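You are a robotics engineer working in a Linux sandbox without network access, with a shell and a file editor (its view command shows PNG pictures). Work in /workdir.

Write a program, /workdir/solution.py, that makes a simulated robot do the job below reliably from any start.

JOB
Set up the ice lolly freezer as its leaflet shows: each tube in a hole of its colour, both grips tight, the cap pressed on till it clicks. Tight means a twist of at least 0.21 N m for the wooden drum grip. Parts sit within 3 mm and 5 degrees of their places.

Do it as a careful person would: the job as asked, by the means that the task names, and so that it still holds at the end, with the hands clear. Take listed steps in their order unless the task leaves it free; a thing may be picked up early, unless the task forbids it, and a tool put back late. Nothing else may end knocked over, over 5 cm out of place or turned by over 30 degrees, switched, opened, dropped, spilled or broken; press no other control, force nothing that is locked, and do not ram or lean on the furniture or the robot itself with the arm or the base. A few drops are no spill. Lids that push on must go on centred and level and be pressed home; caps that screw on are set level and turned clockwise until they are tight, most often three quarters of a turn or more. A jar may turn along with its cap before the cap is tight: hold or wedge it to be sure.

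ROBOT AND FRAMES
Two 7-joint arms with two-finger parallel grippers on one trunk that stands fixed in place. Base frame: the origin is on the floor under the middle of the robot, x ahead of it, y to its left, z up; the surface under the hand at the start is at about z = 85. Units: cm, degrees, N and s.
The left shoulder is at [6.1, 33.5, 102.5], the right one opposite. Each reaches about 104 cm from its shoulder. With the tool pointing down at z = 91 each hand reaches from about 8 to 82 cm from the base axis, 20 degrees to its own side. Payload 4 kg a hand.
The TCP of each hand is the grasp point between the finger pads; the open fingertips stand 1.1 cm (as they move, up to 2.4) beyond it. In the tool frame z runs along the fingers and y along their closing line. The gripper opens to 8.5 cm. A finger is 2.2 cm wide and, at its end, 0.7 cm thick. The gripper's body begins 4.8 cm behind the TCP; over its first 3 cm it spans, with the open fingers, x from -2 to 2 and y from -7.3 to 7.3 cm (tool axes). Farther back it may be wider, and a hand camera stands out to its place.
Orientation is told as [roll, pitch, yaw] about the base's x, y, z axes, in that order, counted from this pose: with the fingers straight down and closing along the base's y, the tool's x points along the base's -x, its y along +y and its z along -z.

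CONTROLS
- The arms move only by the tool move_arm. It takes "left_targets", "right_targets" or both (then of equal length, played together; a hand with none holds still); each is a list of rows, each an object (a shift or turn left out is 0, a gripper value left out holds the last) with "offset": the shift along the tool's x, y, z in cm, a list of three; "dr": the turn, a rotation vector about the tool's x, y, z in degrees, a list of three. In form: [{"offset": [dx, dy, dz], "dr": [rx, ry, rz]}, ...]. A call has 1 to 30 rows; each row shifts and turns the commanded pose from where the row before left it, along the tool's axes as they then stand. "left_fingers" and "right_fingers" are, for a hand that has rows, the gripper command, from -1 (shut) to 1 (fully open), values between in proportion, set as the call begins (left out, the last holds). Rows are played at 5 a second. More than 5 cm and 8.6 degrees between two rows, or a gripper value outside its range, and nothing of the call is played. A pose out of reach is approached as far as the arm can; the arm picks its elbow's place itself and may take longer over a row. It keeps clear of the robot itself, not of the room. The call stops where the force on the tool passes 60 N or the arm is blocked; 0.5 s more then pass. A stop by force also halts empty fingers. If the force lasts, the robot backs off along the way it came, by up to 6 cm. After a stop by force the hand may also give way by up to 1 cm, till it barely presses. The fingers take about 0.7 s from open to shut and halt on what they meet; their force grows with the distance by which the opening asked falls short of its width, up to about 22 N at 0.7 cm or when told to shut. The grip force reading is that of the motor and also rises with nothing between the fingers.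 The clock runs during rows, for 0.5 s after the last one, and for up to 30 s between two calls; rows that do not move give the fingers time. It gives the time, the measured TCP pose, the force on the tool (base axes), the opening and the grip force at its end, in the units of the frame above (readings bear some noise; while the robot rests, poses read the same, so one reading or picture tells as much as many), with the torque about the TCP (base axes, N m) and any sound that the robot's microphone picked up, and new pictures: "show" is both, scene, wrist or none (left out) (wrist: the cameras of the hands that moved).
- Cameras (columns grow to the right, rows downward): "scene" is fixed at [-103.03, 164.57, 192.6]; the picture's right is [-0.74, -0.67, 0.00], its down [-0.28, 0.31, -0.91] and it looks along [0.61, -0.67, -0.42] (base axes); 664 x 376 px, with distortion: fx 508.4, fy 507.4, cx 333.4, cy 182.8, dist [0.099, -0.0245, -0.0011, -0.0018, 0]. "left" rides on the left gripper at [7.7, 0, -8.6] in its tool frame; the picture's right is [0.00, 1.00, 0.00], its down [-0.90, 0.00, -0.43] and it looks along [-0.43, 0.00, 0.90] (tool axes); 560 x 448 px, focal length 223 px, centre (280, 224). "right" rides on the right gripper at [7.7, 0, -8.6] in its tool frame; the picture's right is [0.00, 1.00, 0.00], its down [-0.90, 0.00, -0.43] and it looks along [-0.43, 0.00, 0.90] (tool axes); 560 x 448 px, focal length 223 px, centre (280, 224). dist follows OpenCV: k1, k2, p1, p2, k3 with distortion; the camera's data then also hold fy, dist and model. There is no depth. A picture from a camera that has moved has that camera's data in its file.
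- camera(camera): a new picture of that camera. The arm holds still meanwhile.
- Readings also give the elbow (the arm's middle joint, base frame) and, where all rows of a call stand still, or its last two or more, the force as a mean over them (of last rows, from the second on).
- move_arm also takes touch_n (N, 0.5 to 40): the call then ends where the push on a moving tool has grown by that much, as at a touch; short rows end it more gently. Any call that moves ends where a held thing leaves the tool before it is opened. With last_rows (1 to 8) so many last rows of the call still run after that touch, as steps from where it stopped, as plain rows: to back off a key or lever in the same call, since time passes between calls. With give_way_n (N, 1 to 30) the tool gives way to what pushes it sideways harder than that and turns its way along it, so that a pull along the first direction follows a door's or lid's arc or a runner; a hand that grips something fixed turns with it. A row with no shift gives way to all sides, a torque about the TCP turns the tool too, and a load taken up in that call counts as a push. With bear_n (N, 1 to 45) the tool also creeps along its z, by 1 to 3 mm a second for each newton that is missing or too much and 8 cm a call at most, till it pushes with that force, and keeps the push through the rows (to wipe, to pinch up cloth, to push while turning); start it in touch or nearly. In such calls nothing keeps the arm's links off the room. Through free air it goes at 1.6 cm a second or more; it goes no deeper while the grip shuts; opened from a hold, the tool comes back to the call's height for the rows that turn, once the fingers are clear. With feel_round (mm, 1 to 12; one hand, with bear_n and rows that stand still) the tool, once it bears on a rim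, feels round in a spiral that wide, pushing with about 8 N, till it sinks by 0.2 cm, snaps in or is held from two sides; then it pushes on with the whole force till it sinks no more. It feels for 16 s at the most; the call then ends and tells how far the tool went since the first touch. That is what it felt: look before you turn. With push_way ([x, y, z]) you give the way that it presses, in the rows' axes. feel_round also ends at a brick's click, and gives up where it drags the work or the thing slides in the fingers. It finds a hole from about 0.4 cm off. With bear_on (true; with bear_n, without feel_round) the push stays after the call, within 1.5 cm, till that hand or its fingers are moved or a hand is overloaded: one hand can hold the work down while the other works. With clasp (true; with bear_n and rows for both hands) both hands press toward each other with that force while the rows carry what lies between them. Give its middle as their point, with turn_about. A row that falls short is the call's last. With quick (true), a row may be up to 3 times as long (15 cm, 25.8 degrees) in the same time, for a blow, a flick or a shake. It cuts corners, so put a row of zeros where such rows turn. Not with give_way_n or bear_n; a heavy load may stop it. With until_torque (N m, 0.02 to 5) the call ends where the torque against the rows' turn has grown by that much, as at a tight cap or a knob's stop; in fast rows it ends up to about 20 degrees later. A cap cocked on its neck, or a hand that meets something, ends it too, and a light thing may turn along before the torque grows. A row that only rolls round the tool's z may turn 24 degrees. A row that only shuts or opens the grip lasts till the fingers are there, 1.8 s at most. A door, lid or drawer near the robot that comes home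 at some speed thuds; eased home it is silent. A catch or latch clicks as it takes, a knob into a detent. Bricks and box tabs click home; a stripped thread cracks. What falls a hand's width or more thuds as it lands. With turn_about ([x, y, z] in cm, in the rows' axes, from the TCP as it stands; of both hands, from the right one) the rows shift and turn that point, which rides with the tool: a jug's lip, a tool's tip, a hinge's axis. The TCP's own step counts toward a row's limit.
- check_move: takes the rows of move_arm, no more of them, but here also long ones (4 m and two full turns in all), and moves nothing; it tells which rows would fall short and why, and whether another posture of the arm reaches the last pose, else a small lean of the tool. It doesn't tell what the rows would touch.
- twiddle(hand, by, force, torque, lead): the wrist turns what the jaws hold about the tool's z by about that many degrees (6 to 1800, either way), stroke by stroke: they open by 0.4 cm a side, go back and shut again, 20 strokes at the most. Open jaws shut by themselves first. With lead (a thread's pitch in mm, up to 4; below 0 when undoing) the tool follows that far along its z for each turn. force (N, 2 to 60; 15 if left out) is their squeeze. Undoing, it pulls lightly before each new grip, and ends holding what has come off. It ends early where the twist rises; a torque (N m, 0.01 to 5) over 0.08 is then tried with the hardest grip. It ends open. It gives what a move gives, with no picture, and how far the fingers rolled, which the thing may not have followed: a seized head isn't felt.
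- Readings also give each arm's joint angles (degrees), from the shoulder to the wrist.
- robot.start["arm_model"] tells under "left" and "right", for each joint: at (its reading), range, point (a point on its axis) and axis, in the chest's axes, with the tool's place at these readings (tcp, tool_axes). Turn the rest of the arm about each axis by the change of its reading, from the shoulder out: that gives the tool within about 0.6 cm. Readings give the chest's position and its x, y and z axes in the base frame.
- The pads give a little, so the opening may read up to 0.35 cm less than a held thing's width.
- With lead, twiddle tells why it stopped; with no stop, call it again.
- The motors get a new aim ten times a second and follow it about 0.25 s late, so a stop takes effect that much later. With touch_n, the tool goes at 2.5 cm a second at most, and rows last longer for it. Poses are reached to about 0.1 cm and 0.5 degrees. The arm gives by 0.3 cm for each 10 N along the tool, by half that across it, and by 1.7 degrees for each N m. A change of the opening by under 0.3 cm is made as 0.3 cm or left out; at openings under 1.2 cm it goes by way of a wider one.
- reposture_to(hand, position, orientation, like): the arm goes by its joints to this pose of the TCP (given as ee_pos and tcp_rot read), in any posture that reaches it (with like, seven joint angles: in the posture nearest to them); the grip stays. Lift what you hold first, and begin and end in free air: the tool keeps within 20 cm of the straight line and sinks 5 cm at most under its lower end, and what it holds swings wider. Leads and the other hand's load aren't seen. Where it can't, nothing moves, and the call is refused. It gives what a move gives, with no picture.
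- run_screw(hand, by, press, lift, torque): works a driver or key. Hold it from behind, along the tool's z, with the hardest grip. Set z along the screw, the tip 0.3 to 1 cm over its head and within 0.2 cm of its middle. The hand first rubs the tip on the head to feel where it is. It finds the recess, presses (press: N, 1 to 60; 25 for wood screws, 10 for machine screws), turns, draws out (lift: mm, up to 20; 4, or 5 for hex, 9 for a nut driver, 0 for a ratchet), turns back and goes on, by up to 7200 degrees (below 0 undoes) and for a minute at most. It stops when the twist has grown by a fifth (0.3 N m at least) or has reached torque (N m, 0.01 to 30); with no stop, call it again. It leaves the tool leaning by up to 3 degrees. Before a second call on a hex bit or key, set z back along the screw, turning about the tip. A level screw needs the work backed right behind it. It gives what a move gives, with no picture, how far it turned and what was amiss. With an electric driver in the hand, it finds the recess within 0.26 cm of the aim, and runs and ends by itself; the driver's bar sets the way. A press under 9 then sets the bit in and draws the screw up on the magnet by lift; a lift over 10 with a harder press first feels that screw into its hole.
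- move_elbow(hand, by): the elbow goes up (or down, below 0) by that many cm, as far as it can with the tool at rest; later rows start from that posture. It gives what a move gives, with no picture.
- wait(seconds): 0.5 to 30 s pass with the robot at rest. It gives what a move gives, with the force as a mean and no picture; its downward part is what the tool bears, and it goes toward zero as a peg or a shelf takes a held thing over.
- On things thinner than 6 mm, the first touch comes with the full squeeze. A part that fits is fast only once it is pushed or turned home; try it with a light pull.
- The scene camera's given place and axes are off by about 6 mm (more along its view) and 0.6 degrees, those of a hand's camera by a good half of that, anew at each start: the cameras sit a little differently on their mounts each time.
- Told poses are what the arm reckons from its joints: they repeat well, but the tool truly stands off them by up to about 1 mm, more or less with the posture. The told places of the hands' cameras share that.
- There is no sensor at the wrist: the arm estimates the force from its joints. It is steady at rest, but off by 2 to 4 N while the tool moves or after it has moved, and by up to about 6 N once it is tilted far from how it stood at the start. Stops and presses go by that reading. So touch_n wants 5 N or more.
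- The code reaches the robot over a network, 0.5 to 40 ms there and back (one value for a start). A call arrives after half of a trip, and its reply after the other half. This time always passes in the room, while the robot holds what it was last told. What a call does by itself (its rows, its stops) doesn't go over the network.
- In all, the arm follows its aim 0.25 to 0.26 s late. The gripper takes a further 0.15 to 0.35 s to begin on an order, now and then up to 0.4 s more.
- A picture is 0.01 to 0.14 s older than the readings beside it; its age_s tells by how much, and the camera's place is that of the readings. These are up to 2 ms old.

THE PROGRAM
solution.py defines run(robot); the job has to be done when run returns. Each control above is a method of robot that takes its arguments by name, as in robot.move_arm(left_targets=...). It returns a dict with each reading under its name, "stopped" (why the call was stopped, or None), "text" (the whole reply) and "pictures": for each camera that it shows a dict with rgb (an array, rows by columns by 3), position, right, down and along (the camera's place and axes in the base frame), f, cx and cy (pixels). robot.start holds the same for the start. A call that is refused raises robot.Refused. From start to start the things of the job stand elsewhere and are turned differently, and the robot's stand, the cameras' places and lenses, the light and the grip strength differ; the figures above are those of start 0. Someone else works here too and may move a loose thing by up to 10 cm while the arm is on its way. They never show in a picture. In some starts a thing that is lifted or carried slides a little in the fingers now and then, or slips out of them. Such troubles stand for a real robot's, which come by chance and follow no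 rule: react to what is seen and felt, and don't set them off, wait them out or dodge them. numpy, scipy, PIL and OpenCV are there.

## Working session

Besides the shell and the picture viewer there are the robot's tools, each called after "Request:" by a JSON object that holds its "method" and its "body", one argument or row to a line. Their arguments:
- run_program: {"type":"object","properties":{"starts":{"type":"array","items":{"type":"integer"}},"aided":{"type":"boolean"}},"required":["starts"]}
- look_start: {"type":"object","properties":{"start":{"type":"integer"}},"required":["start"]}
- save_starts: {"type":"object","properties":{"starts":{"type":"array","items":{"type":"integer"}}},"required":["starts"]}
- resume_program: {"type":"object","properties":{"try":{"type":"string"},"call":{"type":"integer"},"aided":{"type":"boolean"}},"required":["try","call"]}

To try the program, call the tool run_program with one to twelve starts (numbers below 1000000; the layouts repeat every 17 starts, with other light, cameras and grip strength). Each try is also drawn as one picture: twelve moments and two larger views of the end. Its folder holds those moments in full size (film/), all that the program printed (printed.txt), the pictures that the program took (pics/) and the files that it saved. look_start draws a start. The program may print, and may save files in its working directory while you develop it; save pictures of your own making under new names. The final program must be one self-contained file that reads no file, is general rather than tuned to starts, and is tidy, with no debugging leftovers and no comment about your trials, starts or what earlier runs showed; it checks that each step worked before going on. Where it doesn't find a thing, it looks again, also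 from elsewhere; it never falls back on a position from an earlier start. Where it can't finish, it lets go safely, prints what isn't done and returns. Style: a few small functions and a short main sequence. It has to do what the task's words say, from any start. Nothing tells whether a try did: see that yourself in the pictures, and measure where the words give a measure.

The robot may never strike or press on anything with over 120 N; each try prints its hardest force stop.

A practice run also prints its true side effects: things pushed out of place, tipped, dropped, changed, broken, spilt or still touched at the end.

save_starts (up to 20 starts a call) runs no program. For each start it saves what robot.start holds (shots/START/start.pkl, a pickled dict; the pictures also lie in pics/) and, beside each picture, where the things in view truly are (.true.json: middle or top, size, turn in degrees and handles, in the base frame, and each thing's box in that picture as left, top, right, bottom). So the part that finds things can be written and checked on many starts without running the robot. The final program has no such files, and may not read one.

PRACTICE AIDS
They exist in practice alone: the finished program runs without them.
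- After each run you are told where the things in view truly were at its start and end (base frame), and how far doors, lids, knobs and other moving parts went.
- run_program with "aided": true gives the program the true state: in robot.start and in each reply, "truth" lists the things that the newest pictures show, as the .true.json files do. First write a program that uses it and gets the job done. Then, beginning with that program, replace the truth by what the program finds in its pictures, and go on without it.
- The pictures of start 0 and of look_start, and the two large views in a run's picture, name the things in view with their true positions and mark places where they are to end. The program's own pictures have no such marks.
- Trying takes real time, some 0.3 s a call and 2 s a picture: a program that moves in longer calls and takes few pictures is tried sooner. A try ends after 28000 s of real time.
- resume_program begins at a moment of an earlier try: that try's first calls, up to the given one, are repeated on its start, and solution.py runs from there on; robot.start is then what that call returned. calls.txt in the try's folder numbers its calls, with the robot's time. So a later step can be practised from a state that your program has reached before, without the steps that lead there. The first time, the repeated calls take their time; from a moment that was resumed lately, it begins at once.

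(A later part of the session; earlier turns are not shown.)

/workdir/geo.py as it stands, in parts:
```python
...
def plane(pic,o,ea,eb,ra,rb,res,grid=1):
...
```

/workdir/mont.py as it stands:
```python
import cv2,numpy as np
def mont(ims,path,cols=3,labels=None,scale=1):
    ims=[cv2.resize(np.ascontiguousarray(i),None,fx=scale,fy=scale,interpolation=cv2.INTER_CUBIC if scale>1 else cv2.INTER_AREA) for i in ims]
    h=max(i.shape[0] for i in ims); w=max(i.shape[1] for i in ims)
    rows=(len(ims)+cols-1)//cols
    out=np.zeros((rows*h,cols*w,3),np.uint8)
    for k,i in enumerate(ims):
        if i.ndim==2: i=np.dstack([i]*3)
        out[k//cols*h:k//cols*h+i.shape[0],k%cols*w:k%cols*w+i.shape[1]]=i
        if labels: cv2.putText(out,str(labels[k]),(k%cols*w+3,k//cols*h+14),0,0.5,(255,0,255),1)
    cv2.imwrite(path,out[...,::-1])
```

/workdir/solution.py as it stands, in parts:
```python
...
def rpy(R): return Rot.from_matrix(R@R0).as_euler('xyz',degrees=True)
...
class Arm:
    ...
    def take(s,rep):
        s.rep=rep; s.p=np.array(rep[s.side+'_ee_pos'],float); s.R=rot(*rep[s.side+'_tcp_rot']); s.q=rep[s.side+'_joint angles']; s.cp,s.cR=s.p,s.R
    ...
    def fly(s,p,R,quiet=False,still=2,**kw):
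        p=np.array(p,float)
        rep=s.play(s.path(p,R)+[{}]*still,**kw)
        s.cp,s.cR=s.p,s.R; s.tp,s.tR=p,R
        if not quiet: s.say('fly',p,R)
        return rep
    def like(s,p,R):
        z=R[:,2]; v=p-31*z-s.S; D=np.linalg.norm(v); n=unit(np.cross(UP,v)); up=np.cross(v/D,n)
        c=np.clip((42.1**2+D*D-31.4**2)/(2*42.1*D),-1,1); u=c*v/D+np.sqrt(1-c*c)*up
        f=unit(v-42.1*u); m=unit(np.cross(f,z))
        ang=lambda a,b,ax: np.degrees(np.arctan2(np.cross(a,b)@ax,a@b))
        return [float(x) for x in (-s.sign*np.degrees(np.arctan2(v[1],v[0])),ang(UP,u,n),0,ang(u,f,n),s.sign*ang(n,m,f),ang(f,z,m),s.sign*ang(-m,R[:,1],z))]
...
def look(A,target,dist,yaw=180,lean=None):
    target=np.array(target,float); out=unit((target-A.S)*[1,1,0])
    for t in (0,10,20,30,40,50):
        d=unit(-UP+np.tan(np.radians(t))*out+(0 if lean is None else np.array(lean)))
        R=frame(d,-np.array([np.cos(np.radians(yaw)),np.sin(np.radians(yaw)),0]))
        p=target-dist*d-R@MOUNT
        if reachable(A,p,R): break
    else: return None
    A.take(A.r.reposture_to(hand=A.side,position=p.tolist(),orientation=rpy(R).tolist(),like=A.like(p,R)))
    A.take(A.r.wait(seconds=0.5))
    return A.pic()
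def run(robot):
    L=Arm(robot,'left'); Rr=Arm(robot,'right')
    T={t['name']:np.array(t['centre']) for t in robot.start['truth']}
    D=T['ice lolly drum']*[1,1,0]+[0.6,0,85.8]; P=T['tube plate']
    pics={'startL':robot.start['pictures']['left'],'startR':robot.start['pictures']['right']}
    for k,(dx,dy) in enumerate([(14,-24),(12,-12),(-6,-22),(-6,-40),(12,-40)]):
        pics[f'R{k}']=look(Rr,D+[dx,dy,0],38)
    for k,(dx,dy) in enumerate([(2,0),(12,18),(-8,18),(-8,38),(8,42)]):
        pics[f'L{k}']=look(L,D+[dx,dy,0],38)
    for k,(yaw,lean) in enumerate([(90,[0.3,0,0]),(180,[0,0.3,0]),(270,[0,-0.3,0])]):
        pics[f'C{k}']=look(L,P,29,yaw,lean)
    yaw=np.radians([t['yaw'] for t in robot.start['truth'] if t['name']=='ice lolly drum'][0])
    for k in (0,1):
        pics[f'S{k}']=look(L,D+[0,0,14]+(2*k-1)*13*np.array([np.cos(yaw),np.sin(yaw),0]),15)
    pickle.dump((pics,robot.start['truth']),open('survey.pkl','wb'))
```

```bash
cd /workdir; python - <<'E'
import re
s=open('solution.py').read()
s=s.replace("""    A.take(A.r.reposture_to(hand=A.side,position=p.tolist(),orientation=rpy(R).tolist(),like=A.like(p,R)))
    A.take""","""    try: A.take(A.r.reposture_to(hand=A.side,position=p.tolist(),orientation=rpy(R).tolist(),like=A.like(p,R)))
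    except A.r.Refused as e:
        print('refused',A.side,p,e); A.fly(p,R)
    A.take""")
s=s.replace("""    for k,(dx,dy) in enumerate([(14,-24)""","""    look(L,D+[0,40,0],38)
    for k,(dx,dy) in enumerate([(14,-24)""")
s=s.replace("""    for k,(dx,dy) in enumerate([(2,0)""","""    look(Rr,[35,-40,85],38)
    for k,(dx,dy) in enumerate([(2,0)""")
open('solution.py','w').write(s)
E
cp solution.py survey.py
python - <<'E'
import pickle
from mont import mont
P,T=pickle.load(open('/workdir/runs/012_start18/survey.pkl','rb'))
ks=['R0','R1','R2','R3','R4','L0','L1','L2','L3']
mont([P[k]['rgb'][:300] for k in ks],'/workdir/v/a.png',3,ks)
E
```

```text
(no output)
```

View /workdir/v/a.png

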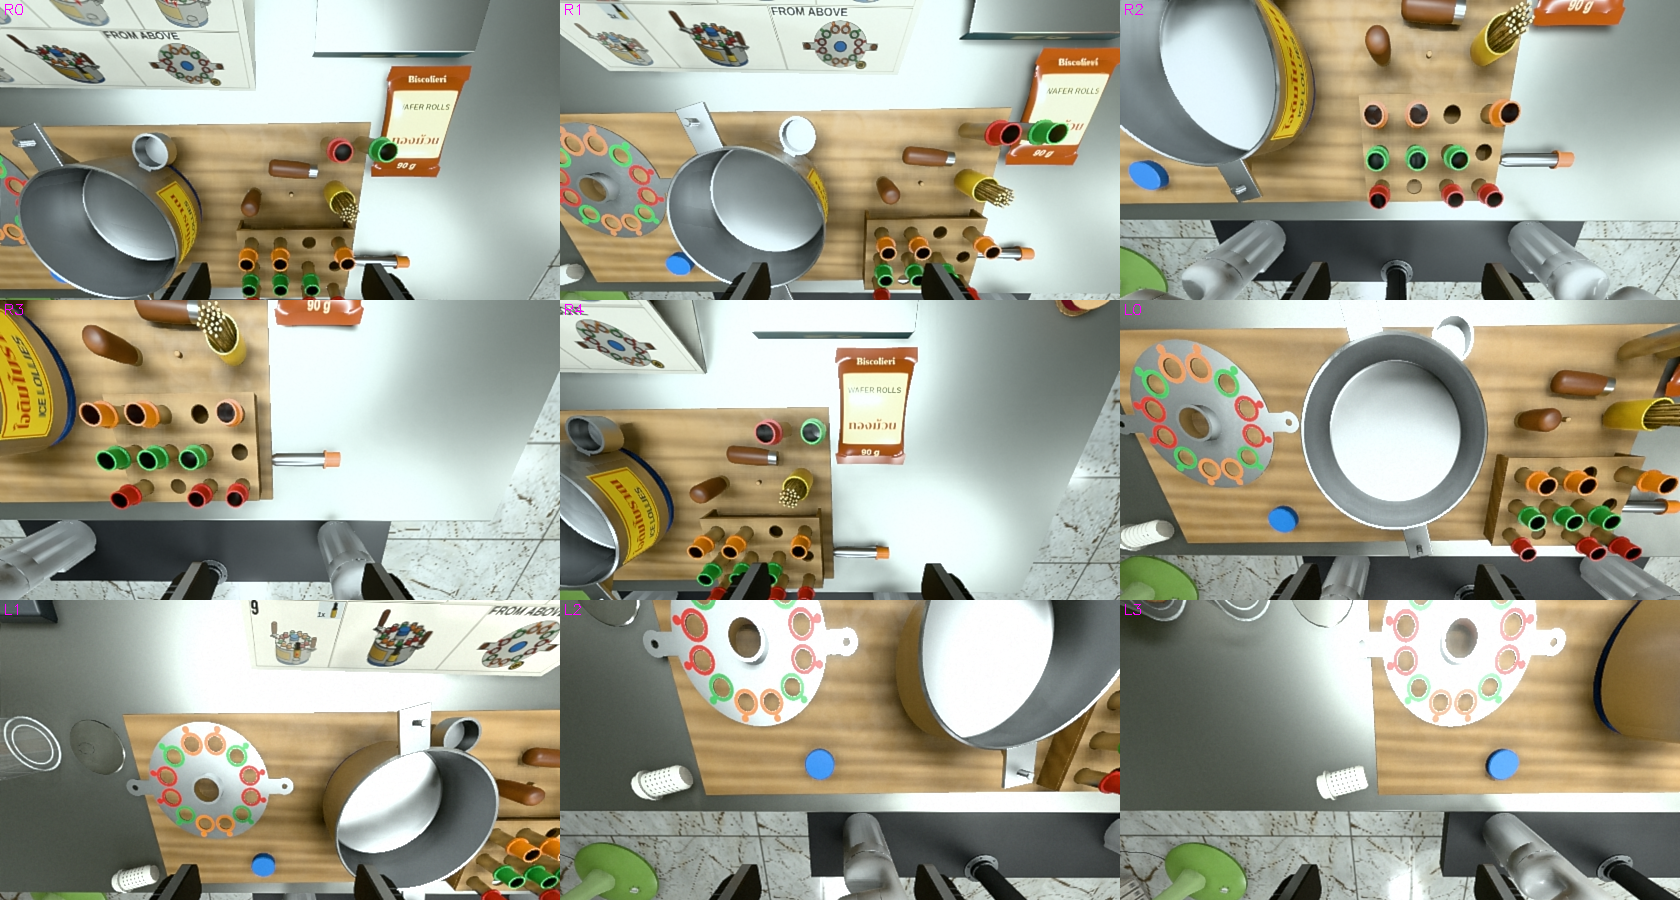

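Request:
{"method": "run_program", "body": {
  "starts": [17,21,22,23,24,25,26],
  "aided": true
}}

```text
start 17: the program ran to its end; ended at 81 s after 51 calls; force stops 0; side effects: none; picture: runs/013_start17/film.png
truly, at the start (base frame, cm): ice lolly drum middle [34.9, 18.0, 92.9], turned -90.0 degrees; tube plate middle [40.5, 46.0, 86.9], turned -90.0 degrees; red lolly tube middle [23.0, -2.5, 91.3], turned -90.0 degrees; green lolly tube middle [28.0, -2.5, 91.3], turned -90.0 degrees; orange lolly tube middle [33.0, -2.5, 91.3], turned -90.0 degrees; orange lolly tube middle [45.0, -13.3, 91.3], turned -94.0 degrees; green lolly tube middle [25.9, -23.2, 90.5], turned -41.0 degrees; red lolly tube middle [38.0, -4.2, 91.3], turned -137.0 degrees; red lolly tube middle [42.0, -20.3, 91.3], turned -124.0 degrees; green lolly tube middle [23.0, -12.5, 91.3], turned 73.0 degrees; orange lolly tube middle [33.0, -12.5, 91.3], turned -90.0 degrees; orange lolly tube middle [35.2, -27.5, 86.3], turned 179.0 degrees; green lolly tube middle [28.0, -17.5, 91.3], turned -90.0 degrees; red lolly tube middle [23.0, -17.5, 91.3], turned -90.0 degrees; salt basket middle [24.7, 55.9, 89.6], turned -176.0 degrees; yellow stick cup middle [49.2, -18.9, 91.3], turned 37.0 degrees
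truly, at the end (base frame, cm): ice lolly drum middle [34.9, 18.0, 92.9], turned -90.0 degrees; tube plate middle [40.5, 46.0, 86.9], turned -90.0 degrees; red lolly tube middle [23.0, -2.5, 91.3], turned -90.0 degrees; green lolly tube middle [28.0, -2.5, 91.3], turned -90.0 degrees; orange lolly tube middle [33.0, -2.5, 91.3], turned -90.0 degrees; orange lolly tube middle [45.0, -13.3, 91.3], turned -94.0 degrees; green lolly tube middle [25.9, -23.2, 90.5], turned -41.0 degrees; red lolly tube middle [38.0, -4.2, 91.3], turned -137.0 degrees; red lolly tube middle [42.0, -20.3, 91.3], turned -124.0 degrees; green lolly tube middle [23.0, -12.5, 91.3], turned 73.0 degrees; orange lolly tube middle [33.0, -12.5, 91.3], turned -90.0 degrees; orange lolly tube middle [35.2, -27.5, 86.3], turned 179.0 degrees; green lolly tube middle [28.0, -17.5, 91.3], turned -90.0 degrees; red lolly tube middle [23.0, -17.5, 91.3], turned -90.0 degrees; salt basket middle [24.7, 55.9, 89.6], turned -176.0 degrees; yellow stick cup middle [49.2, -18.9, 91.3], turned 37.0 degrees

start 21: the program ran to its end; ended at 84 s after 51 calls; force stops 0; side effects: none; picture: runs/013_start21/film.png
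truly, at the start (base frame, cm): ice lolly drum middle [34.9, 18.0, 92.9], turned -90.0 degrees; tube plate middle [40.5, 46.0, 86.9], turned -90.0 degrees; red lolly tube middle [38.4, -20.1, 91.3], turned -170.0 degrees; green lolly tube middle [28.0, -2.5, 91.3], turned -90.0 degrees; orange lolly tube middle [33.0, -2.5, 91.3], turned -90.0 degrees; orange lolly tube middle [33.0, -7.5, 91.3], turned -90.0 degrees; green lolly tube middle [39.3, -7.6, 91.3], turned 81.0 degrees; red lolly tube middle [23.0, -7.5, 91.3], turned -90.0 degrees; red lolly tube middle [23.0, -12.5, 91.3], turned -90.0 degrees; green lolly tube middle [28.0, -12.5, 91.3], turned -90.0 degrees; orange lolly tube middle [33.0, -12.5, 91.3], turned -90.0 degrees; orange lolly tube middle [48.6, -18.1, 91.3], turned 12.0 degrees; green lolly tube middle [30.7, -26.6, 86.3], turned -137.0 degrees; red lolly tube middle [23.0, -17.5, 91.3], turned -90.0 degrees; salt basket middle [23.7, 50.0, 89.6], turned -90.0 degrees; yellow stick cup middle [38.9, -13.9, 91.3], turned -41.0 degrees
truly, at the end (base frame, cm): ice lolly drum middle [34.9, 18.0, 92.9], turned -90.0 degrees; tube plate middle [40.5, 46.0, 86.9], turned -90.0 degrees; red lolly tube middle [38.4, -20.1, 91.3], turned -170.0 degrees; green lolly tube middle [28.0, -2.5, 91.3], turned -90.0 degrees; orange lolly tube middle [33.0, -2.5, 91.3], turned -90.0 degrees; orange lolly tube middle [33.0, -7.5, 91.3], turned -90.0 degrees; green lolly tube middle [39.3, -7.6, 91.3], turned 81.0 degrees; red lolly tube middle [23.0, -7.5, 91.3], turned -90.0 degrees; red lolly tube middle [23.0, -12.5, 91.3], turned -90.0 degrees; green lolly tube middle [28.0, -12.5, 91.3], turned -90.0 degrees; orange lolly tube middle [33.0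, -12.5, 91.3], turned -90.0 degrees; orange lolly tube middle [48.6, -18.1, 91.3], turned 12.0 degrees; green lolly tube middle [30.7, -26.6, 86.3], turned -137.0 degrees; red lolly tube middle [23.0, -17.5, 91.3], turned -90.0 degrees; salt basket middle [23.7, 50.0, 89.6], turned -90.0 degrees; yellow stick cup middle [38.9, -13.9, 91.3], turned -41.0 degrees

start 22: the program ran to its end; ended at 83 s after 51 calls; force stops 0; side effects: none; picture: runs/013_start22/film.png
truly, at the start (base frame, cm): ice lolly drum middle [34.9, 18.0, 92.9], turned -90.0 degrees; tube plate middle [40.5, 46.0, 86.9], turned -90.0 degrees; red lolly tube middle [37.9, -2.8, 91.3], turned -22.0 degrees; green lolly tube middle [28.0, -2.5, 91.3], turned -90.0 degrees; orange lolly tube middle [48.1, -16.4, 91.3], turned 86.0 degrees; orange lolly tube middle [33.0, -7.5, 91.3], turned -90.0 degrees; green lolly tube middle [28.0, -7.5, 91.3], turned -90.0 degrees; red lolly tube middle [23.0, -7.5, 91.3], turned -90.0 degrees; red lolly tube middle [23.0, -12.5, 91.3], turned -90.0 degrees; green lolly tube middle [28.0, -12.5, 91.3], turned -90.0 degrees; orange lolly tube middle [33.0, -12.5, 91.3], turned -90.0 degrees; orange lolly tube middle [35.9, -21.4, 91.3], turned 68.0 degrees; green lolly tube middle [24.3, -23.2, 90.5], turned 54.0 degrees; red lolly tube middle [30.1, -21.2, 91.3], turned 35.0 degrees; salt basket middle [23.7, 50.0, 89.6], turned -90.0 degrees; yellow stick cup middle [41.8, -20.0, 91.3], turned 25.0 degrees
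truly, at the end (base frame, cm): ice lolly drum middle [34.9, 18.0, 92.9], turned -90.0 degrees; red lolly tube middle [37.9, -2.8, 91.3], turned -22.0 degrees; green lolly tube middle [28.0, -2.5, 91.3], turned -90.0 degrees; orange lolly tube middle [48.1, -16.4, 91.3], turned 86.0 degrees; orange lolly tube middle [33.0, -7.5, 91.3], turned -90.0 degrees; green lolly tube middle [28.0, -7.5, 91.3], turned -90.0 degrees; red lolly tube middle [23.0, -7.5, 91.3], turned -90.0 degrees; red lolly tube middle [23.0, -12.5, 91.3], turned -90.0 degrees; green lolly tube middle [28.0, -12.5, 91.3], turned -90.0 degrees; orange lolly tube middle [33.0, -12.5, 91.3], turned -90.0 degrees; orange lolly tube middle [35.9, -21.4, 91.3], turned 68.0 degrees; green lolly tube middle [24.3, -23.2, 90.5], turned 54.0 degrees; red lolly tube middle [30.1, -21.2, 91.3], turned 35.0 degrees; salt basket middle [23.7, 50.0, 89.6], turned -90.0 degrees; yellow stick cup middle [41.8, -20.0, 91.3], turned 25.0 degrees; wooden drum grip middle [43.9, 0.1, 87.2], turned 12.0 degrees

start 23: the program ran to its end; ended at 78 s after 51 calls; force stops 0; side effects: none; picture: runs/013_start23/film.png
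truly, at the start (base frame, cm): ice lolly drum middle [39.9, 8.0, 92.9], turned -90.0 degrees; tube plate middle [45.5, 36.0, 86.9], turned -90.0 degrees; red lolly tube middle [42.7, -33.2, 90.5], turned 0.0 degrees; green lolly tube middle [33.0, -12.5, 91.3], turned -90.0 degrees; orange lolly tube middle [38.0, -12.5, 91.3], turned -90.0 degrees; orange lolly tube middle [38.0, -17.5, 91.3], turned -90.0 degrees; green lolly tube middle [33.0, -17.5, 91.3], turned -90.0 degrees; red lolly tube middle [28.0, -17.5, 91.3], turned -90.0 degrees; red lolly tube middle [28.0, -22.5, 91.3], turned -90.0 degrees; green lolly tube middle [33.0, -22.5, 91.3], turned -90.0 degrees; orange lolly tube middle [38.0, -22.5, 91.3], turned -90.0 degrees; orange lolly tube middle [37.9, -31.1, 91.3], turned -22.0 degrees; green lolly tube middle [33.0, -27.5, 91.3], turned -90.0 degrees; red lolly tube middle [28.2, -33.2, 90.5], turned -105.0 degrees; salt basket middle [28.7, 40.0, 89.6], turned -90.0 degrees; yellow stick cup middle [49.2, -28.7, 91.3], turned -13.0 degrees
truly, at the end (base frame, cm): ice lolly drum middle [39.9, 8.0, 92.9], turned -90.0 degrees; tube plate middle [45.5, 36.0, 86.9], turned -90.0 degrees; red lolly tube middle [42.7, -33.2, 90.5], turned 0.0 degrees; green lolly tube middle [33.0, -12.5, 91.3], turned -90.0 degrees; orange lolly tube middle [38.0, -12.5, 91.3], turned -90.0 degrees; orange lolly tube middle [38.0, -17.5, 91.3], turned -90.0 degrees; green lolly tube middle [33.0, -17.5, 91.3], turned -90.0 degrees; red lolly tube middle [28.0, -17.5, 91.3], turned -90.0 degrees; red lolly tube middle [28.0, -22.5, 91.3], turned -90.0 degrees; green lolly tube middle [33.0, -22.5, 91.3], turned -90.0 degrees; orange lolly tube middle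 [38.0, -22.5, 91.3], turned -90.0 degrees; orange lolly tube middle [37.9, -31.1, 91.3], turned -22.0 degrees; green lolly tube middle [33.0, -27.5, 91.3], turned -90.0 degrees; red lolly tube middle [28.2, -33.2, 90.5], turned -105.0 degrees; salt basket middle [28.7, 40.0, 89.6], turned -90.0 degrees; yellow stick cup middle [49.2, -28.7, 91.3], turned -13.0 degrees

start 24: the program ran to its end; ended at 82 s after 51 calls; force stops 0; side effects: none; picture: runs/013_start24/film.png
truly, at the start (base frame, cm): ice lolly drum middle [34.9, 18.0, 92.9], turned -90.0 degrees; tube plate middle [40.5, 46.0, 86.9], turned -90.0 degrees; red lolly tube middle [23.0, -2.5, 91.3], turned -90.0 degrees; green lolly tube middle [28.0, -2.5, 91.3], turned -90.0 degrees; orange lolly tube middle [36.6, -1.5, 91.3], turned -168.0 degrees; orange lolly tube middle [33.0, -7.5, 91.3], turned -90.0 degrees; green lolly tube middle [28.0, -7.5, 91.3], turned -90.0 degrees; red lolly tube middle [23.0, -7.5, 91.3], turned -90.0 degrees; red lolly tube middle [23.0, -12.5, 91.3], turned -90.0 degrees; green lolly tube middle [41.8, -19.6, 91.3], turned 61.0 degrees; orange lolly tube middle [33.0, -12.5, 91.3], turned -90.0 degrees; orange lolly tube middle [36.3, -27.5, 86.3], turned -3.0 degrees; green lolly tube middle [27.5, -27.5, 86.3], turned 177.0 degrees; red lolly tube middle [23.0, -17.5, 91.3], turned -90.0 degrees; salt basket middle [24.8, 56.2, 89.6], turned 91.0 degrees; yellow stick cup middle [50.8, -12.3, 91.3], turned 172.0 degrees
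truly, at the end (base frame, cm): ice lolly drum middle [34.9, 18.0, 92.9], turned -90.0 degrees; tube plate middle [40.5, 46.0, 86.9], turned -90.0 degrees; red lolly tube middle [23.0, -2.5, 91.3], turned -90.0 degrees; green lolly tube middle [28.0, -2.5, 91.3], turned -90.0 degrees; orange lolly tube middle [36.6, -1.5, 91.3], turned -168.0 degrees; orange lolly tube middle [33.0, -7.5, 91.3], turned -90.0 degrees; green lolly tube middle [28.0, -7.5, 91.3], turned -90.0 degrees; red lolly tube middle [23.0, -7.5, 91.3], turned -90.0 degrees; red lolly tube middle [23.0, -12.5, 91.3], turned -90.0 degrees; green lolly tube middle [41.8, -19.6, 91.3], turned 61.0 degrees; orange lolly tube middle [33.0, -12.5, 91.3], turned -90.0 degrees; orange lolly tube middle [36.3, -27.5, 86.3], turned -3.0 degrees; green lolly tube middle [27.5, -27.5, 86.3], turned 177.0 degrees; red lolly tube middle [23.0, -17.5, 91.3], turned -90.0 degrees; yellow stick cup middle [50.8, -12.3, 91.3], turned 172.0 degrees; wooden drum grip middle [50.3, 9.3, 87.2], turned 89.0 degrees

start 25: the program ran to its end; ended at 80 s after 51 calls; force stops 0; side effects: none; picture: runs/013_start25/film.png
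truly, at the start (base frame, cm): ice lolly drum middle [39.9, 8.0, 92.9], turned -90.0 degrees; tube plate middle [45.5, 36.0, 86.9], turned -90.0 degrees; red lolly tube middle [28.0, -12.5, 91.3], turned -90.0 degrees; green lolly tube middle [51.3, -26.2, 91.3], turned 59.0 degrees; orange lolly tube middle [38.0, -12.5, 91.3], turned -90.0 degrees; orange lolly tube middle [38.0, -17.5, 91.3], turned -90.0 degrees; green lolly tube middle [33.0, -17.5, 91.3], turned -90.0 degrees; red lolly tube middle [28.0, -17.5, 91.3], turned -90.0 degrees; red lolly tube middle [28.0, -22.5, 91.3], turned -90.0 degrees; green lolly tube middle [43.5, -18.4, 91.3], turned -123.0 degrees; orange lolly tube middle [33.3, -37.2, 86.3], turned 18.0 degrees; orange lolly tube middle [39.5, -33.2, 90.5], turned 178.0 degrees; green lolly tube middle [33.0, -27.5, 91.3], turned -90.0 degrees; red lolly tube middle [28.0, -27.5, 91.3], turned -90.0 degrees; salt basket middle [27.0, 47.6, 89.6], turned -178.0 degrees; yellow stick cup middle [44.8, -24.0, 91.3], turned 0.0 degrees
truly, at the end (base frame, cm): ice lolly drum middle [39.9, 8.0, 92.9], turned -90.0 degrees; red lolly tube middle [28.0, -12.5, 91.3], turned -90.0 degrees; green lolly tube middle [51.3, -26.2, 91.3], turned 59.0 degrees; orange lolly tube middle [38.0, -12.5, 91.3], turned -90.0 degrees; orange lolly tube middle [38.0, -17.5, 91.3], turned -90.0 degrees; green lolly tube middle [33.0, -17.5, 91.3], turned -90.0 degrees; red lolly tube middle [28.0, -17.5, 91.3], turned -90.0 degrees; red lolly tube middle [28.0, -22.5, 91.3], turned -90.0 degrees; green lolly tube middle [43.5, -18.4, 91.3], turned -123.0 degrees; orange lolly tube middle [33.3, -37.2, 86.3], turned 18.0 degrees; orange lolly tube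 middle [39.5, -33.2, 90.5], turned 178.0 degrees; green lolly tube middle [33.0, -27.5, 91.3], turned -90.0 degrees; red lolly tube middle [28.0, -27.5, 91.3], turned -90.0 degrees; salt basket middle [27.0, 47.6, 89.6], turned -178.0 degrees; yellow stick cup middle [44.8, -24.0, 91.3], turned 0.0 degrees; wooden drum grip middle [50.5, -13.6, 87.2], turned 93.0 degrees

start 26: the program ran to its end; ended at 80 s after 51 calls; force stops 0; side effects: none; picture: runs/013_start26/film.png
truly, at the start (base frame, cm): ice lolly drum middle [34.9, 28.0, 92.9], turned -90.0 degrees; tube plate middle [40.5, 56.0, 86.9], turned -90.0 degrees; red lolly tube middle [23.0, 7.5, 91.3], turned -90.0 degrees; green lolly tube middle [37.6, -1.9, 91.3], turned -90.0 degrees; orange lolly tube middle [33.0, 7.5, 91.3], turned -90.0 degrees; orange lolly tube middle [33.0, 2.5, 91.3], turned -90.0 degrees; green lolly tube middle [28.0, 2.5, 91.3], turned -90.0 degrees; red lolly tube middle [46.0, -11.0, 91.3], turned -167.0 degrees; red lolly tube middle [47.4, -4.2, 91.3], turned -20.0 degrees; green lolly tube middle [28.0, -2.5, 91.3], turned -90.0 degrees; orange lolly tube middle [38.9, 2.8, 91.3], turned 159.0 degrees; orange lolly tube middle [38.7, -17.5, 86.3], turned -16.0 degrees; green lolly tube middle [28.0, -7.5, 91.3], turned -90.0 degrees; red lolly tube middle [27.5, -13.2, 90.5], turned -61.0 degrees; salt basket middle [20.7, 66.8, 89.6], turned -95.0 degrees; yellow stick cup middle [41.0, -7.0, 91.3], turned -90.0 degrees
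truly, at the end (base frame, cm): ice lolly drum middle [34.9, 28.0, 92.9], turned -90.0 degrees; tube plate middle [40.5, 56.0, 86.9], turned -90.0 degrees; red lolly tube middle [23.0, 7.5, 91.3], turned -90.0 degrees; green lolly tube middle [37.6, -1.9, 91.3], turned -90.0 degrees; orange lolly tube middle [33.0, 7.5, 91.3], turned -90.0 degrees; orange lolly tube middle [33.0, 2.5, 91.3], turned -90.0 degrees; green lolly tube middle [28.0, 2.5, 91.3], turned -90.0 degrees; red lolly tube middle [46.0, -11.0, 91.3], turned -167.0 degrees; red lolly tube middle [47.4, -4.2, 91.3], turned -20.0 degrees; green lolly tube middle [28.0, -2.5, 91.3], turned -90.0 degrees; orange lolly tube middle [38.9, 2.8, 91.3], turned 159.0 degrees; orange lolly tube middle [38.7, -17.5, 86.3], turned -16.0 degrees; green lolly tube middle [28.0, -7.5, 91.3], turned -90.0 degrees; red lolly tube middle [27.5, -13.2, 90.5], turned -61.0 degrees; salt basket middle [20.7, 66.8, 89.6], turned -95.0 degrees; yellow stick cup middle [41.0, -7.0, 91.3], turned -90.0 degrees
```

Request:
{"method": "run_program", "body": {
  "starts": [27,28,29,30,31,32,33],
  "aided": true
}}

```text
start 27: the program ran to its end; ended at 81 s after 51 calls; force stops 0; side effects: none; picture: runs/014_start27/film.png
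truly, at the start (base frame, cm): ice lolly drum middle [34.9, 18.0, 92.9], turned -90.0 degrees; tube plate middle [40.5, 46.0, 86.9], turned -90.0 degrees; red lolly tube middle [23.4, -27.5, 86.3], turned -169.0 degrees; green lolly tube middle [28.0, -2.5, 91.3], turned -90.0 degrees; orange lolly tube middle [46.8, -12.5, 91.3], turned -88.0 degrees; orange lolly tube middle [49.6, -17.7, 91.3], turned -66.0 degrees; green lolly tube middle [28.0, -7.5, 91.3], turned -90.0 degrees; red lolly tube middle [36.8, -7.4, 91.3], turned 100.0 degrees; red lolly tube middle [23.0, -12.5, 91.3], turned -90.0 degrees; green lolly tube middle [28.0, -12.5, 91.3], turned -90.0 degrees; orange lolly tube middle [33.0, -12.5, 91.3], turned -90.0 degrees; orange lolly tube middle [33.0, -17.5, 91.3], turned -90.0 degrees; green lolly tube middle [37.5, -21.8, 91.3], turned -87.0 degrees; red lolly tube middle [23.0, -17.5, 91.3], turned -90.0 degrees; salt basket middle [25.8, 53.7, 89.6], turned 19.0 degrees; yellow stick cup middle [41.0, -17.0, 91.3], turned -90.0 degrees
truly, at the end (base frame, cm): ice lolly drum middle [34.9, 18.0, 92.9], turned -90.0 degrees; red lolly tube middle [23.4, -27.5, 86.3], turned -169.0 degrees; green lolly tube middle [28.0, -2.5, 91.3], turned -90.0 degrees; orange lolly tube middle [46.8, -12.5, 91.3], turned -88.0 degrees; orange lolly tube middle [49.6, -17.7, 91.3], turned -66.0 degrees; green lolly tube middle [28.0, -7.5, 91.3], turned -90.0 degrees; red lolly tube middle [36.8, -7.4, 91.3], turned 100.0 degrees; red lolly tube middle [23.0, -12.5, 91.3], turned -90.0 degrees; green lolly tube middle [28.0, -12.5, 91.3], turned -90.0 degrees; orange lolly tube middle [33.0, -12.5, 91.3], turned -90.0 degrees; orange lolly tube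 middle [33.0, -17.5, 91.3], turned -90.0 degrees; green lolly tube middle [37.5, -21.8, 91.3], turned -87.0 degrees; red lolly tube middle [23.0, -17.5, 91.3], turned -90.0 degrees; salt basket middle [25.8, 53.7, 89.6], turned 19.0 degrees; yellow stick cup middle [41.0, -17.0, 91.3], turned -90.0 degrees; wooden drum grip middle [43.8, -5.0, 87.2], turned -179.0 degrees

start 28: the program ran to its end; ended at 82 s after 51 calls; force stops 0; side effects: none; picture: runs/014_start28/film.png
truly, at the start (base frame, cm): ice lolly drum middle [34.9, 23.0, 92.9], turned -90.0 degrees; tube plate middle [40.5, 51.0, 86.9], turned -90.0 degrees; red lolly tube middle [23.0, 2.5, 91.3], turned -90.0 degrees; green lolly tube middle [28.0, 2.5, 91.3], turned -90.0 degrees; orange lolly tube middle [33.0, 2.5, 91.3], turned -90.0 degrees; orange lolly tube middle [47.7, -7.1, 91.3], turned 49.0 degrees; green lolly tube middle [28.0, -2.5, 91.3], turned -90.0 degrees; red lolly tube middle [23.0, -2.5, 91.3], turned -90.0 degrees; red lolly tube middle [49.5, -13.2, 91.3], turned -28.0 degrees; green lolly tube middle [39.1, -22.2, 86.3], turned -154.0 degrees; orange lolly tube middle [33.0, -7.5, 91.3], turned -90.0 degrees; orange lolly tube middle [33.0, -12.5, 91.3], turned -90.0 degrees; green lolly tube middle [42.8, -18.3, 90.5], turned 166.0 degrees; red lolly tube middle [23.0, -12.5, 91.3], turned -90.0 degrees; salt basket middle [25.2, 59.2, 89.6], turned -156.0 degrees; yellow stick cup middle [38.7, -10.5, 91.3], turned 31.0 degrees
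truly, at the end (base frame, cm): ice lolly drum middle [34.9, 23.0, 92.9], turned -90.0 degrees; tube plate middle [40.5, 51.0, 86.9], turned -90.0 degrees; red lolly tube middle [23.0, 2.5, 91.3], turned -90.0 degrees; green lolly tube middle [28.0, 2.5, 91.3], turned -90.0 degrees; orange lolly tube middle [33.0, 2.5, 91.3], turned -90.0 degrees; orange lolly tube middle [47.7, -7.1, 91.3], turned 49.0 degrees; green lolly tube middle [28.0, -2.5, 91.3], turned -90.0 degrees; red lolly tube middle [23.0, -2.5, 91.3], turned -90.0 degrees; red lolly tube middle [49.5, -13.2, 91.3], turned -28.0 degrees; green lolly tube middle [39.1, -22.2, 86.3], turned -154.0 degrees; orange lolly tube middle [33.0, -7.5, 91.3], turned -90.0 degrees; orange lolly tube middle [33.0, -12.5, 91.3], turned -90.0 degrees; green lolly tube middle [42.8, -18.3, 90.5], turned 166.0 degrees; red lolly tube middle [23.0, -12.5, 91.3], turned -90.0 degrees; salt basket middle [25.2, 59.2, 89.6], turned -156.0 degrees; yellow stick cup middle [38.7, -10.5, 91.3], turned 31.0 degrees

start 29: the program ran to its end; ended at 82 s after 51 calls; force stops 0; side effects: none; picture: runs/014_start29/film.png
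truly, at the start (base frame, cm): ice lolly drum middle [34.9, 23.0, 92.9], turned -90.0 degrees; tube plate middle [40.5, 51.0, 86.9], turned -90.0 degrees; red lolly tube middle [23.0, 2.5, 91.3], turned -90.0 degrees; green lolly tube middle [28.0, 2.5, 91.3], turned -90.0 degrees; orange lolly tube middle [33.0, 2.5, 91.3], turned -90.0 degrees; orange lolly tube middle [48.8, -7.8, 91.3], turned -14.0 degrees; green lolly tube middle [38.0, -23.5, 86.3], turned 180.0 degrees; red lolly tube middle [23.0, -2.5, 91.3], turned -90.0 degrees; red lolly tube middle [23.0, -7.5, 91.3], turned -90.0 degrees; green lolly tube middle [31.5, -22.5, 86.3], turned 3.0 degrees; orange lolly tube middle [50.4, -14.4, 91.3], turned -28.0 degrees; orange lolly tube middle [39.1, 2.6, 91.3], turned 101.0 degrees; green lolly tube middle [28.0, -12.5, 91.3], turned -90.0 degrees; red lolly tube middle [28.0, -7.5, 91.3], turned -17.0 degrees; salt basket middle [23.7, 55.0, 89.6], turned -90.0 degrees; yellow stick cup middle [40.6, -10.1, 91.3], turned 94.0 degrees
truly, at the end (base frame, cm): ice lolly drum middle [34.9, 23.0, 92.9], turned -90.0 degrees; tube plate middle [40.5, 51.0, 86.9], turned -90.0 degrees; red lolly tube middle [23.0, 2.5, 91.3], turned -90.0 degrees; green lolly tube middle [28.0, 2.5, 91.3], turned -90.0 degrees; orange lolly tube middle [33.0, 2.5, 91.3], turned -90.0 degrees; orange lolly tube middle [48.8, -7.8, 91.3], turned -14.0 degrees; green lolly tube middle [38.0, -23.5, 86.3], turned 180.0 degrees; red lolly tube middle [23.0, -2.5, 91.3], turned -90.0 degrees; red lolly tube middle [23.0, -7.5, 91.3], turned -90.0 degrees; green lolly tube middle [31.5, -22.5, 86.3], turned 3.0 degrees; orange lolly tube middle [50.4, -14.4, 91.3],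 turned -28.0 degrees; orange lolly tube middle [39.1, 2.6, 91.3], turned 101.0 degrees; green lolly tube middle [28.0, -12.5, 91.3], turned -90.0 degrees; red lolly tube middle [28.0, -7.5, 91.3], turned -17.0 degrees; yellow stick cup middle [40.6, -10.1, 91.3], turned 94.0 degrees; wooden drum grip middle [50.3, 11.0, 87.2], turned -38.0 degrees

start 30: the program ran to its end; ended at 80 s after 51 calls; force stops 0; side effects: none; picture: runs/014_start30/film.png
truly, at the start (base frame, cm): ice lolly drum middle [39.9, 13.0, 92.9], turned -90.0 degrees; tube plate middle [45.5, 41.0, 86.9], turned -90.0 degrees; red lolly tube middle [40.1, -32.4, 86.3], turned 17.0 degrees; green lolly tube middle [33.0, -7.5, 91.3], turned -90.0 degrees; orange lolly tube middle [38.0, -7.5, 91.3], turned -90.0 degrees; orange lolly tube middle [38.0, -12.5, 91.3], turned -90.0 degrees; green lolly tube middle [33.0, -12.5, 91.3], turned -90.0 degrees; red lolly tube middle [55.0, -21.0, 91.3], turned 46.0 degrees; red lolly tube middle [35.5, -32.5, 86.3], turned -161.0 degrees; green lolly tube middle [33.0, -17.5, 91.3], turned -90.0 degrees; orange lolly tube middle [38.0, -17.5, 91.3], turned -90.0 degrees; orange lolly tube middle [38.0, -22.5, 91.3], turned -90.0 degrees; green lolly tube middle [44.7, -28.2, 90.5], turned -84.0 degrees; red lolly tube middle [28.0, -22.5, 91.3], turned -90.0 degrees; salt basket middle [30.8, 50.4, 89.6], turned -16.0 degrees; yellow stick cup middle [47.8, -20.5, 91.3], turned 10.0 degrees
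truly, at the end (base frame, cm): ice lolly drum middle [39.9, 13.0, 92.9], turned -90.0 degrees; red lolly tube middle [40.1, -32.4, 86.3], turned 17.0 degrees; green lolly tube middle [33.0, -7.5, 91.3], turned -90.0 degrees; orange lolly tube middle [38.0, -7.5, 91.3], turned -90.0 degrees; orange lolly tube middle [38.0, -12.5, 91.3], turned -90.0 degrees; green lolly tube middle [33.0, -12.5, 91.3], turned -90.0 degrees; red lolly tube middle [55.0, -21.0, 91.3], turned 46.0 degrees; red lolly tube middle [35.5, -32.5, 86.3], turned -161.0 degrees; green lolly tube middle [33.0, -17.5, 91.3], turned -90.0 degrees; orange lolly tube middle [38.0, -17.5, 91.3], turned -90.0 degrees; orange lolly tube middle [38.0, -22.5, 91.3], turned -90.0 degrees; green lolly tube middle [44.7, -28.2, 90.5], turned -84.0 degrees; red lolly tube middle [28.0, -22.5, 91.3], turned -90.0 degrees; salt basket middle [30.8, 50.4, 89.6], turned -16.0 degrees; yellow stick cup middle [47.8, -20.5, 91.3], turned 10.0 degrees; wooden drum grip middle [54.7, 3.6, 87.2], turned -35.0 degrees

start 31: the program ran to its end; ended at 78 s after 51 calls; force stops 0; side effects: none; picture: runs/014_start31/film.png
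truly, at the start (base frame, cm): ice lolly drum middle [46.7, 14.8, 92.9], turned -178.0 degrees; tube plate middle [50.5, 46.0, 86.9], turned -90.0 degrees; red lolly tube middle [33.0, -2.5, 91.3], turned -90.0 degrees; green lolly tube middle [38.0, -2.5, 91.3], turned -90.0 degrees; orange lolly tube middle [43.0, -2.5, 91.3], turned -90.0 degrees; orange lolly tube middle [48.2, -11.6, 91.3], turned -123.0 degrees; green lolly tube middle [38.0, -7.5, 91.3], turned -90.0 degrees; red lolly tube middle [33.0, -7.5, 91.3], turned -90.0 degrees; red lolly tube middle [33.0, -12.5, 91.3], turned -90.0 degrees; green lolly tube middle [38.0, -12.5, 91.3], turned -90.0 degrees; orange lolly tube middle [56.9, -14.8, 91.3], turned -149.0 degrees; orange lolly tube middle [44.3, -27.5, 86.3], turned 177.0 degrees; green lolly tube middle [38.0, -17.5, 91.3], turned -90.0 degrees; red lolly tube middle [49.7, -23.2, 90.5], turned 13.0 degrees; salt basket middle [34.9, 52.7, 89.6], turned 39.0 degrees; yellow stick cup middle [51.0, -17.0, 91.3], turned -90.0 degrees
truly, at the end (base frame, cm): ice lolly drum middle [46.7, 14.8, 92.9], turned -178.0 degrees; tube plate middle [50.5, 46.0, 86.9], turned -90.0 degrees; red lolly tube middle [33.0, -2.5, 91.3], turned -90.0 degrees; green lolly tube middle [38.0, -2.5, 91.3], turned -90.0 degrees; orange lolly tube middle [43.0, -2.5, 91.3], turned -90.0 degrees; orange lolly tube middle [48.2, -11.6, 91.3], turned -123.0 degrees; green lolly tube middle [38.0, -7.5, 91.3], turned -90.0 degrees; red lolly tube middle [33.0, -7.5, 91.3], turned -90.0 degrees; red lolly tube middle [33.0, -12.5, 91.3], turned -90.0 degrees; green lolly tube middle [38.0, -12.5, 91.3], turned -90.0 degrees; orange lolly tube middle [56.9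, -14.8, 91.3], turned -149.0 degrees; orange lolly tube middle [44.3, -27.5, 86.3], turned 177.0 degrees; green lolly tube middle [38.0, -17.5, 91.3], turned -90.0 degrees; red lolly tube middle [49.7, -23.2, 90.5], turned 13.0 degrees; salt basket middle [34.9, 52.7, 89.6], turned 39.0 degrees; yellow stick cup middle [51.0, -17.0, 91.3], turned -90.0 degrees

start 32: the program ran to its end; ended at 80 s after 51 calls; force stops 0; side effects: none; picture: runs/014_start32/film.png
truly, at the start (base frame, cm): ice lolly drum middle [44.9, 23.0, 92.9], turned -90.0 degrees; tube plate middle [50.5, 51.0, 86.9], turned -90.0 degrees; red lolly tube middle [48.6, 4.0, 91.3], turned -80.0 degrees; green lolly tube middle [38.0, 2.5, 91.3], turned -90.0 degrees; orange lolly tube middle [43.0, 2.5, 91.3], turned -90.0 degrees; orange lolly tube middle [43.0, -2.5, 91.3], turned -90.0 degrees; green lolly tube middle [38.0, -2.5, 91.3], turned -90.0 degrees; red lolly tube middle [50.4, -7.9, 91.3], turned -52.0 degrees; red lolly tube middle [43.9, -18.2, 90.5], turned -37.0 degrees; green lolly tube middle [38.0, -7.5, 91.3], turned -90.0 degrees; orange lolly tube middle [57.0, -14.3, 91.3], turned 138.0 degrees; orange lolly tube middle [43.0, -12.5, 91.3], turned -90.0 degrees; green lolly tube middle [38.0, -12.5, 91.3], turned -90.0 degrees; red lolly tube middle [37.2, -18.3, 90.5], turned 90.0 degrees; salt basket middle [33.7, 55.0, 89.6], turned -90.0 degrees; yellow stick cup middle [49.3, -15.3, 91.3], turned 91.0 degrees
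truly, at the end (base frame, cm): ice lolly drum middle [44.9, 23.0, 92.9], turned -90.0 degrees; tube plate middle [50.5, 51.0, 86.9], turned -90.0 degrees; red lolly tube middle [48.6, 4.0, 91.3], turned -80.0 degrees; green lolly tube middle [38.0, 2.5, 91.3], turned -90.0 degrees; orange lolly tube middle [43.0, 2.5, 91.3], turned -90.0 degrees; orange lolly tube middle [43.0, -2.5, 91.3], turned -90.0 degrees; green lolly tube middle [38.0, -2.5, 91.3], turned -90.0 degrees; red lolly tube middle [50.4, -7.9, 91.3], turned -52.0 degrees; red lolly tube middle [43.9, -18.2, 90.5], turned -37.0 degrees; green lolly tube middle [38.0, -7.5, 91.3], turned -90.0 degrees; orange lolly tube middle [43.0, -12.5, 91.3], turned -90.0 degrees; green lolly tube middle [38.0, -12.5, 91.3], turned -90.0 degrees; red lolly tube middle [37.2, -18.3, 90.5], turned 90.0 degrees; salt basket middle [33.7, 55.0, 89.6], turned -90.0 degrees; yellow stick cup middle [49.3, -15.3, 91.3], turned 91.0 degrees; wooden drum grip middle [58.1, 3.0, 87.2], turned -104.0 degrees

start 33: the program ran to its end; ended at 81 s after 51 calls; force stops 0; side effects: none; picture: runs/014_start33/film.png
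truly, at the start (base frame, cm): ice lolly drum middle [34.9, 28.0, 92.9], turned -90.0 degrees; tube plate middle [40.3, 59.5, 86.9], turned -86.0 degrees; red lolly tube middle [21.7, -13.2, 90.5], turned 140.0 degrees; green lolly tube middle [28.0, 7.5, 91.3], turned -90.0 degrees; orange lolly tube middle [33.0, 7.5, 91.3], turned -90.0 degrees; orange lolly tube middle [33.0, 2.5, 91.3], turned -90.0 degrees; green lolly tube middle [28.0, 2.5, 91.3], turned -90.0 degrees; red lolly tube middle [47.2, -9.1, 91.3], turned 139.0 degrees; red lolly tube middle [38.4, 6.4, 91.3], turned 35.0 degrees; green lolly tube middle [28.0, -2.5, 91.3], turned -90.0 degrees; orange lolly tube middle [50.0, -2.1, 91.3], turned 38.0 degrees; orange lolly tube middle [33.0, -7.5, 91.3], turned -90.0 degrees; green lolly tube middle [38.9, -0.9, 91.3], turned 152.0 degrees; red lolly tube middle [23.0, -7.5, 91.3], turned -90.0 degrees; salt basket middle [24.8, 64.2, 89.6], turned -78.0 degrees; yellow stick cup middle [40.8, -11.6, 91.3], turned -51.0 degrees
truly, at the end (base frame, cm): ice lolly drum middle [34.9, 28.0, 92.9], turned -90.0 degrees; tube plate middle [40.3, 59.5, 86.9], turned -86.0 degrees; red lolly tube middle [21.7, -13.2, 90.5], turned 140.0 degrees; green lolly tube middle [28.0, 7.5, 91.3], turned -90.0 degrees; orange lolly tube middle [33.0, 7.5, 91.3], turned -90.0 degrees; orange lolly tube middle [33.0, 2.5, 91.3], turned -90.0 degrees; green lolly tube middle [28.0, 2.5, 91.3], turned -90.0 degrees; red lolly tube middle [47.2, -9.1, 91.3], turned 139.0 degrees; red lolly tube middle [38.4, 6.4, 91.3], turned 35.0 degrees; green lolly tube middle [28.0, -2.5, 91.3], turned -90.0 degrees; orange lolly tube middle [50.0, -2.1, 91.3], turned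 38.0 degrees; orange lolly tube middle [33.0, -7.5, 91.3], turned -90.0 degrees; green lolly tube middle [38.9, -0.9, 91.3], turned 152.0 degrees; red lolly tube middle [23.0, -7.5, 91.3], turned -90.0 degrees; salt basket middle [24.8, 64.2, 89.6], turned -78.0 degrees; yellow stick cup middle [40.8, -11.6, 91.3], turned -51.0 degrees
```

```bash
cd /workdir; grep -h refused runs/01[34]_*/printed.txt | cut -c1-200; mkdir -p sv; for d in runs/01[234]_start*; do n=${d##*start}; [ -f $d/survey.pkl ] && cp $d/survey.pkl sv/$((n-17)).pkl; done; ls sv; python - <<'E'
import pickle,numpy as np
from geo import *
ims=[]
for n in range(17):
    P,T=pickle.load(open(f'/workdir/sv/{n}.pkl','rb'))
    D=np.array([t['centre'] for t in T if t['name']=='ice lolly drum'][0])
    print(n,[k for k in P if P[k] is None],end='; ')
    im=plane(P['R0'],[D[0],D[1],88],np.array([-1.,0,0]),np.array([0,-1.,0]),(-22,6),(5,48),0.13,0)
    ims.append(im)
mont(ims,'v/a.png',5,list(range(17)))
E
```

```text
0.pkl
1.pkl
10.pkl
11.pkl
12.pkl
13.pkl
14.pkl
15.pkl
16.pkl
2.pkl
3.pkl
4.pkl
5.pkl
6.pkl
7.pkl
8.pkl
9.pkl
0 []; 1 []; 2 []; 3 []; 4 []; 5 []; 6 []; 7 []; 8 []; 9 []; 10 []; 11 []; 12 []; 13 []; 14 []; 15 []; 16 []; 
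```

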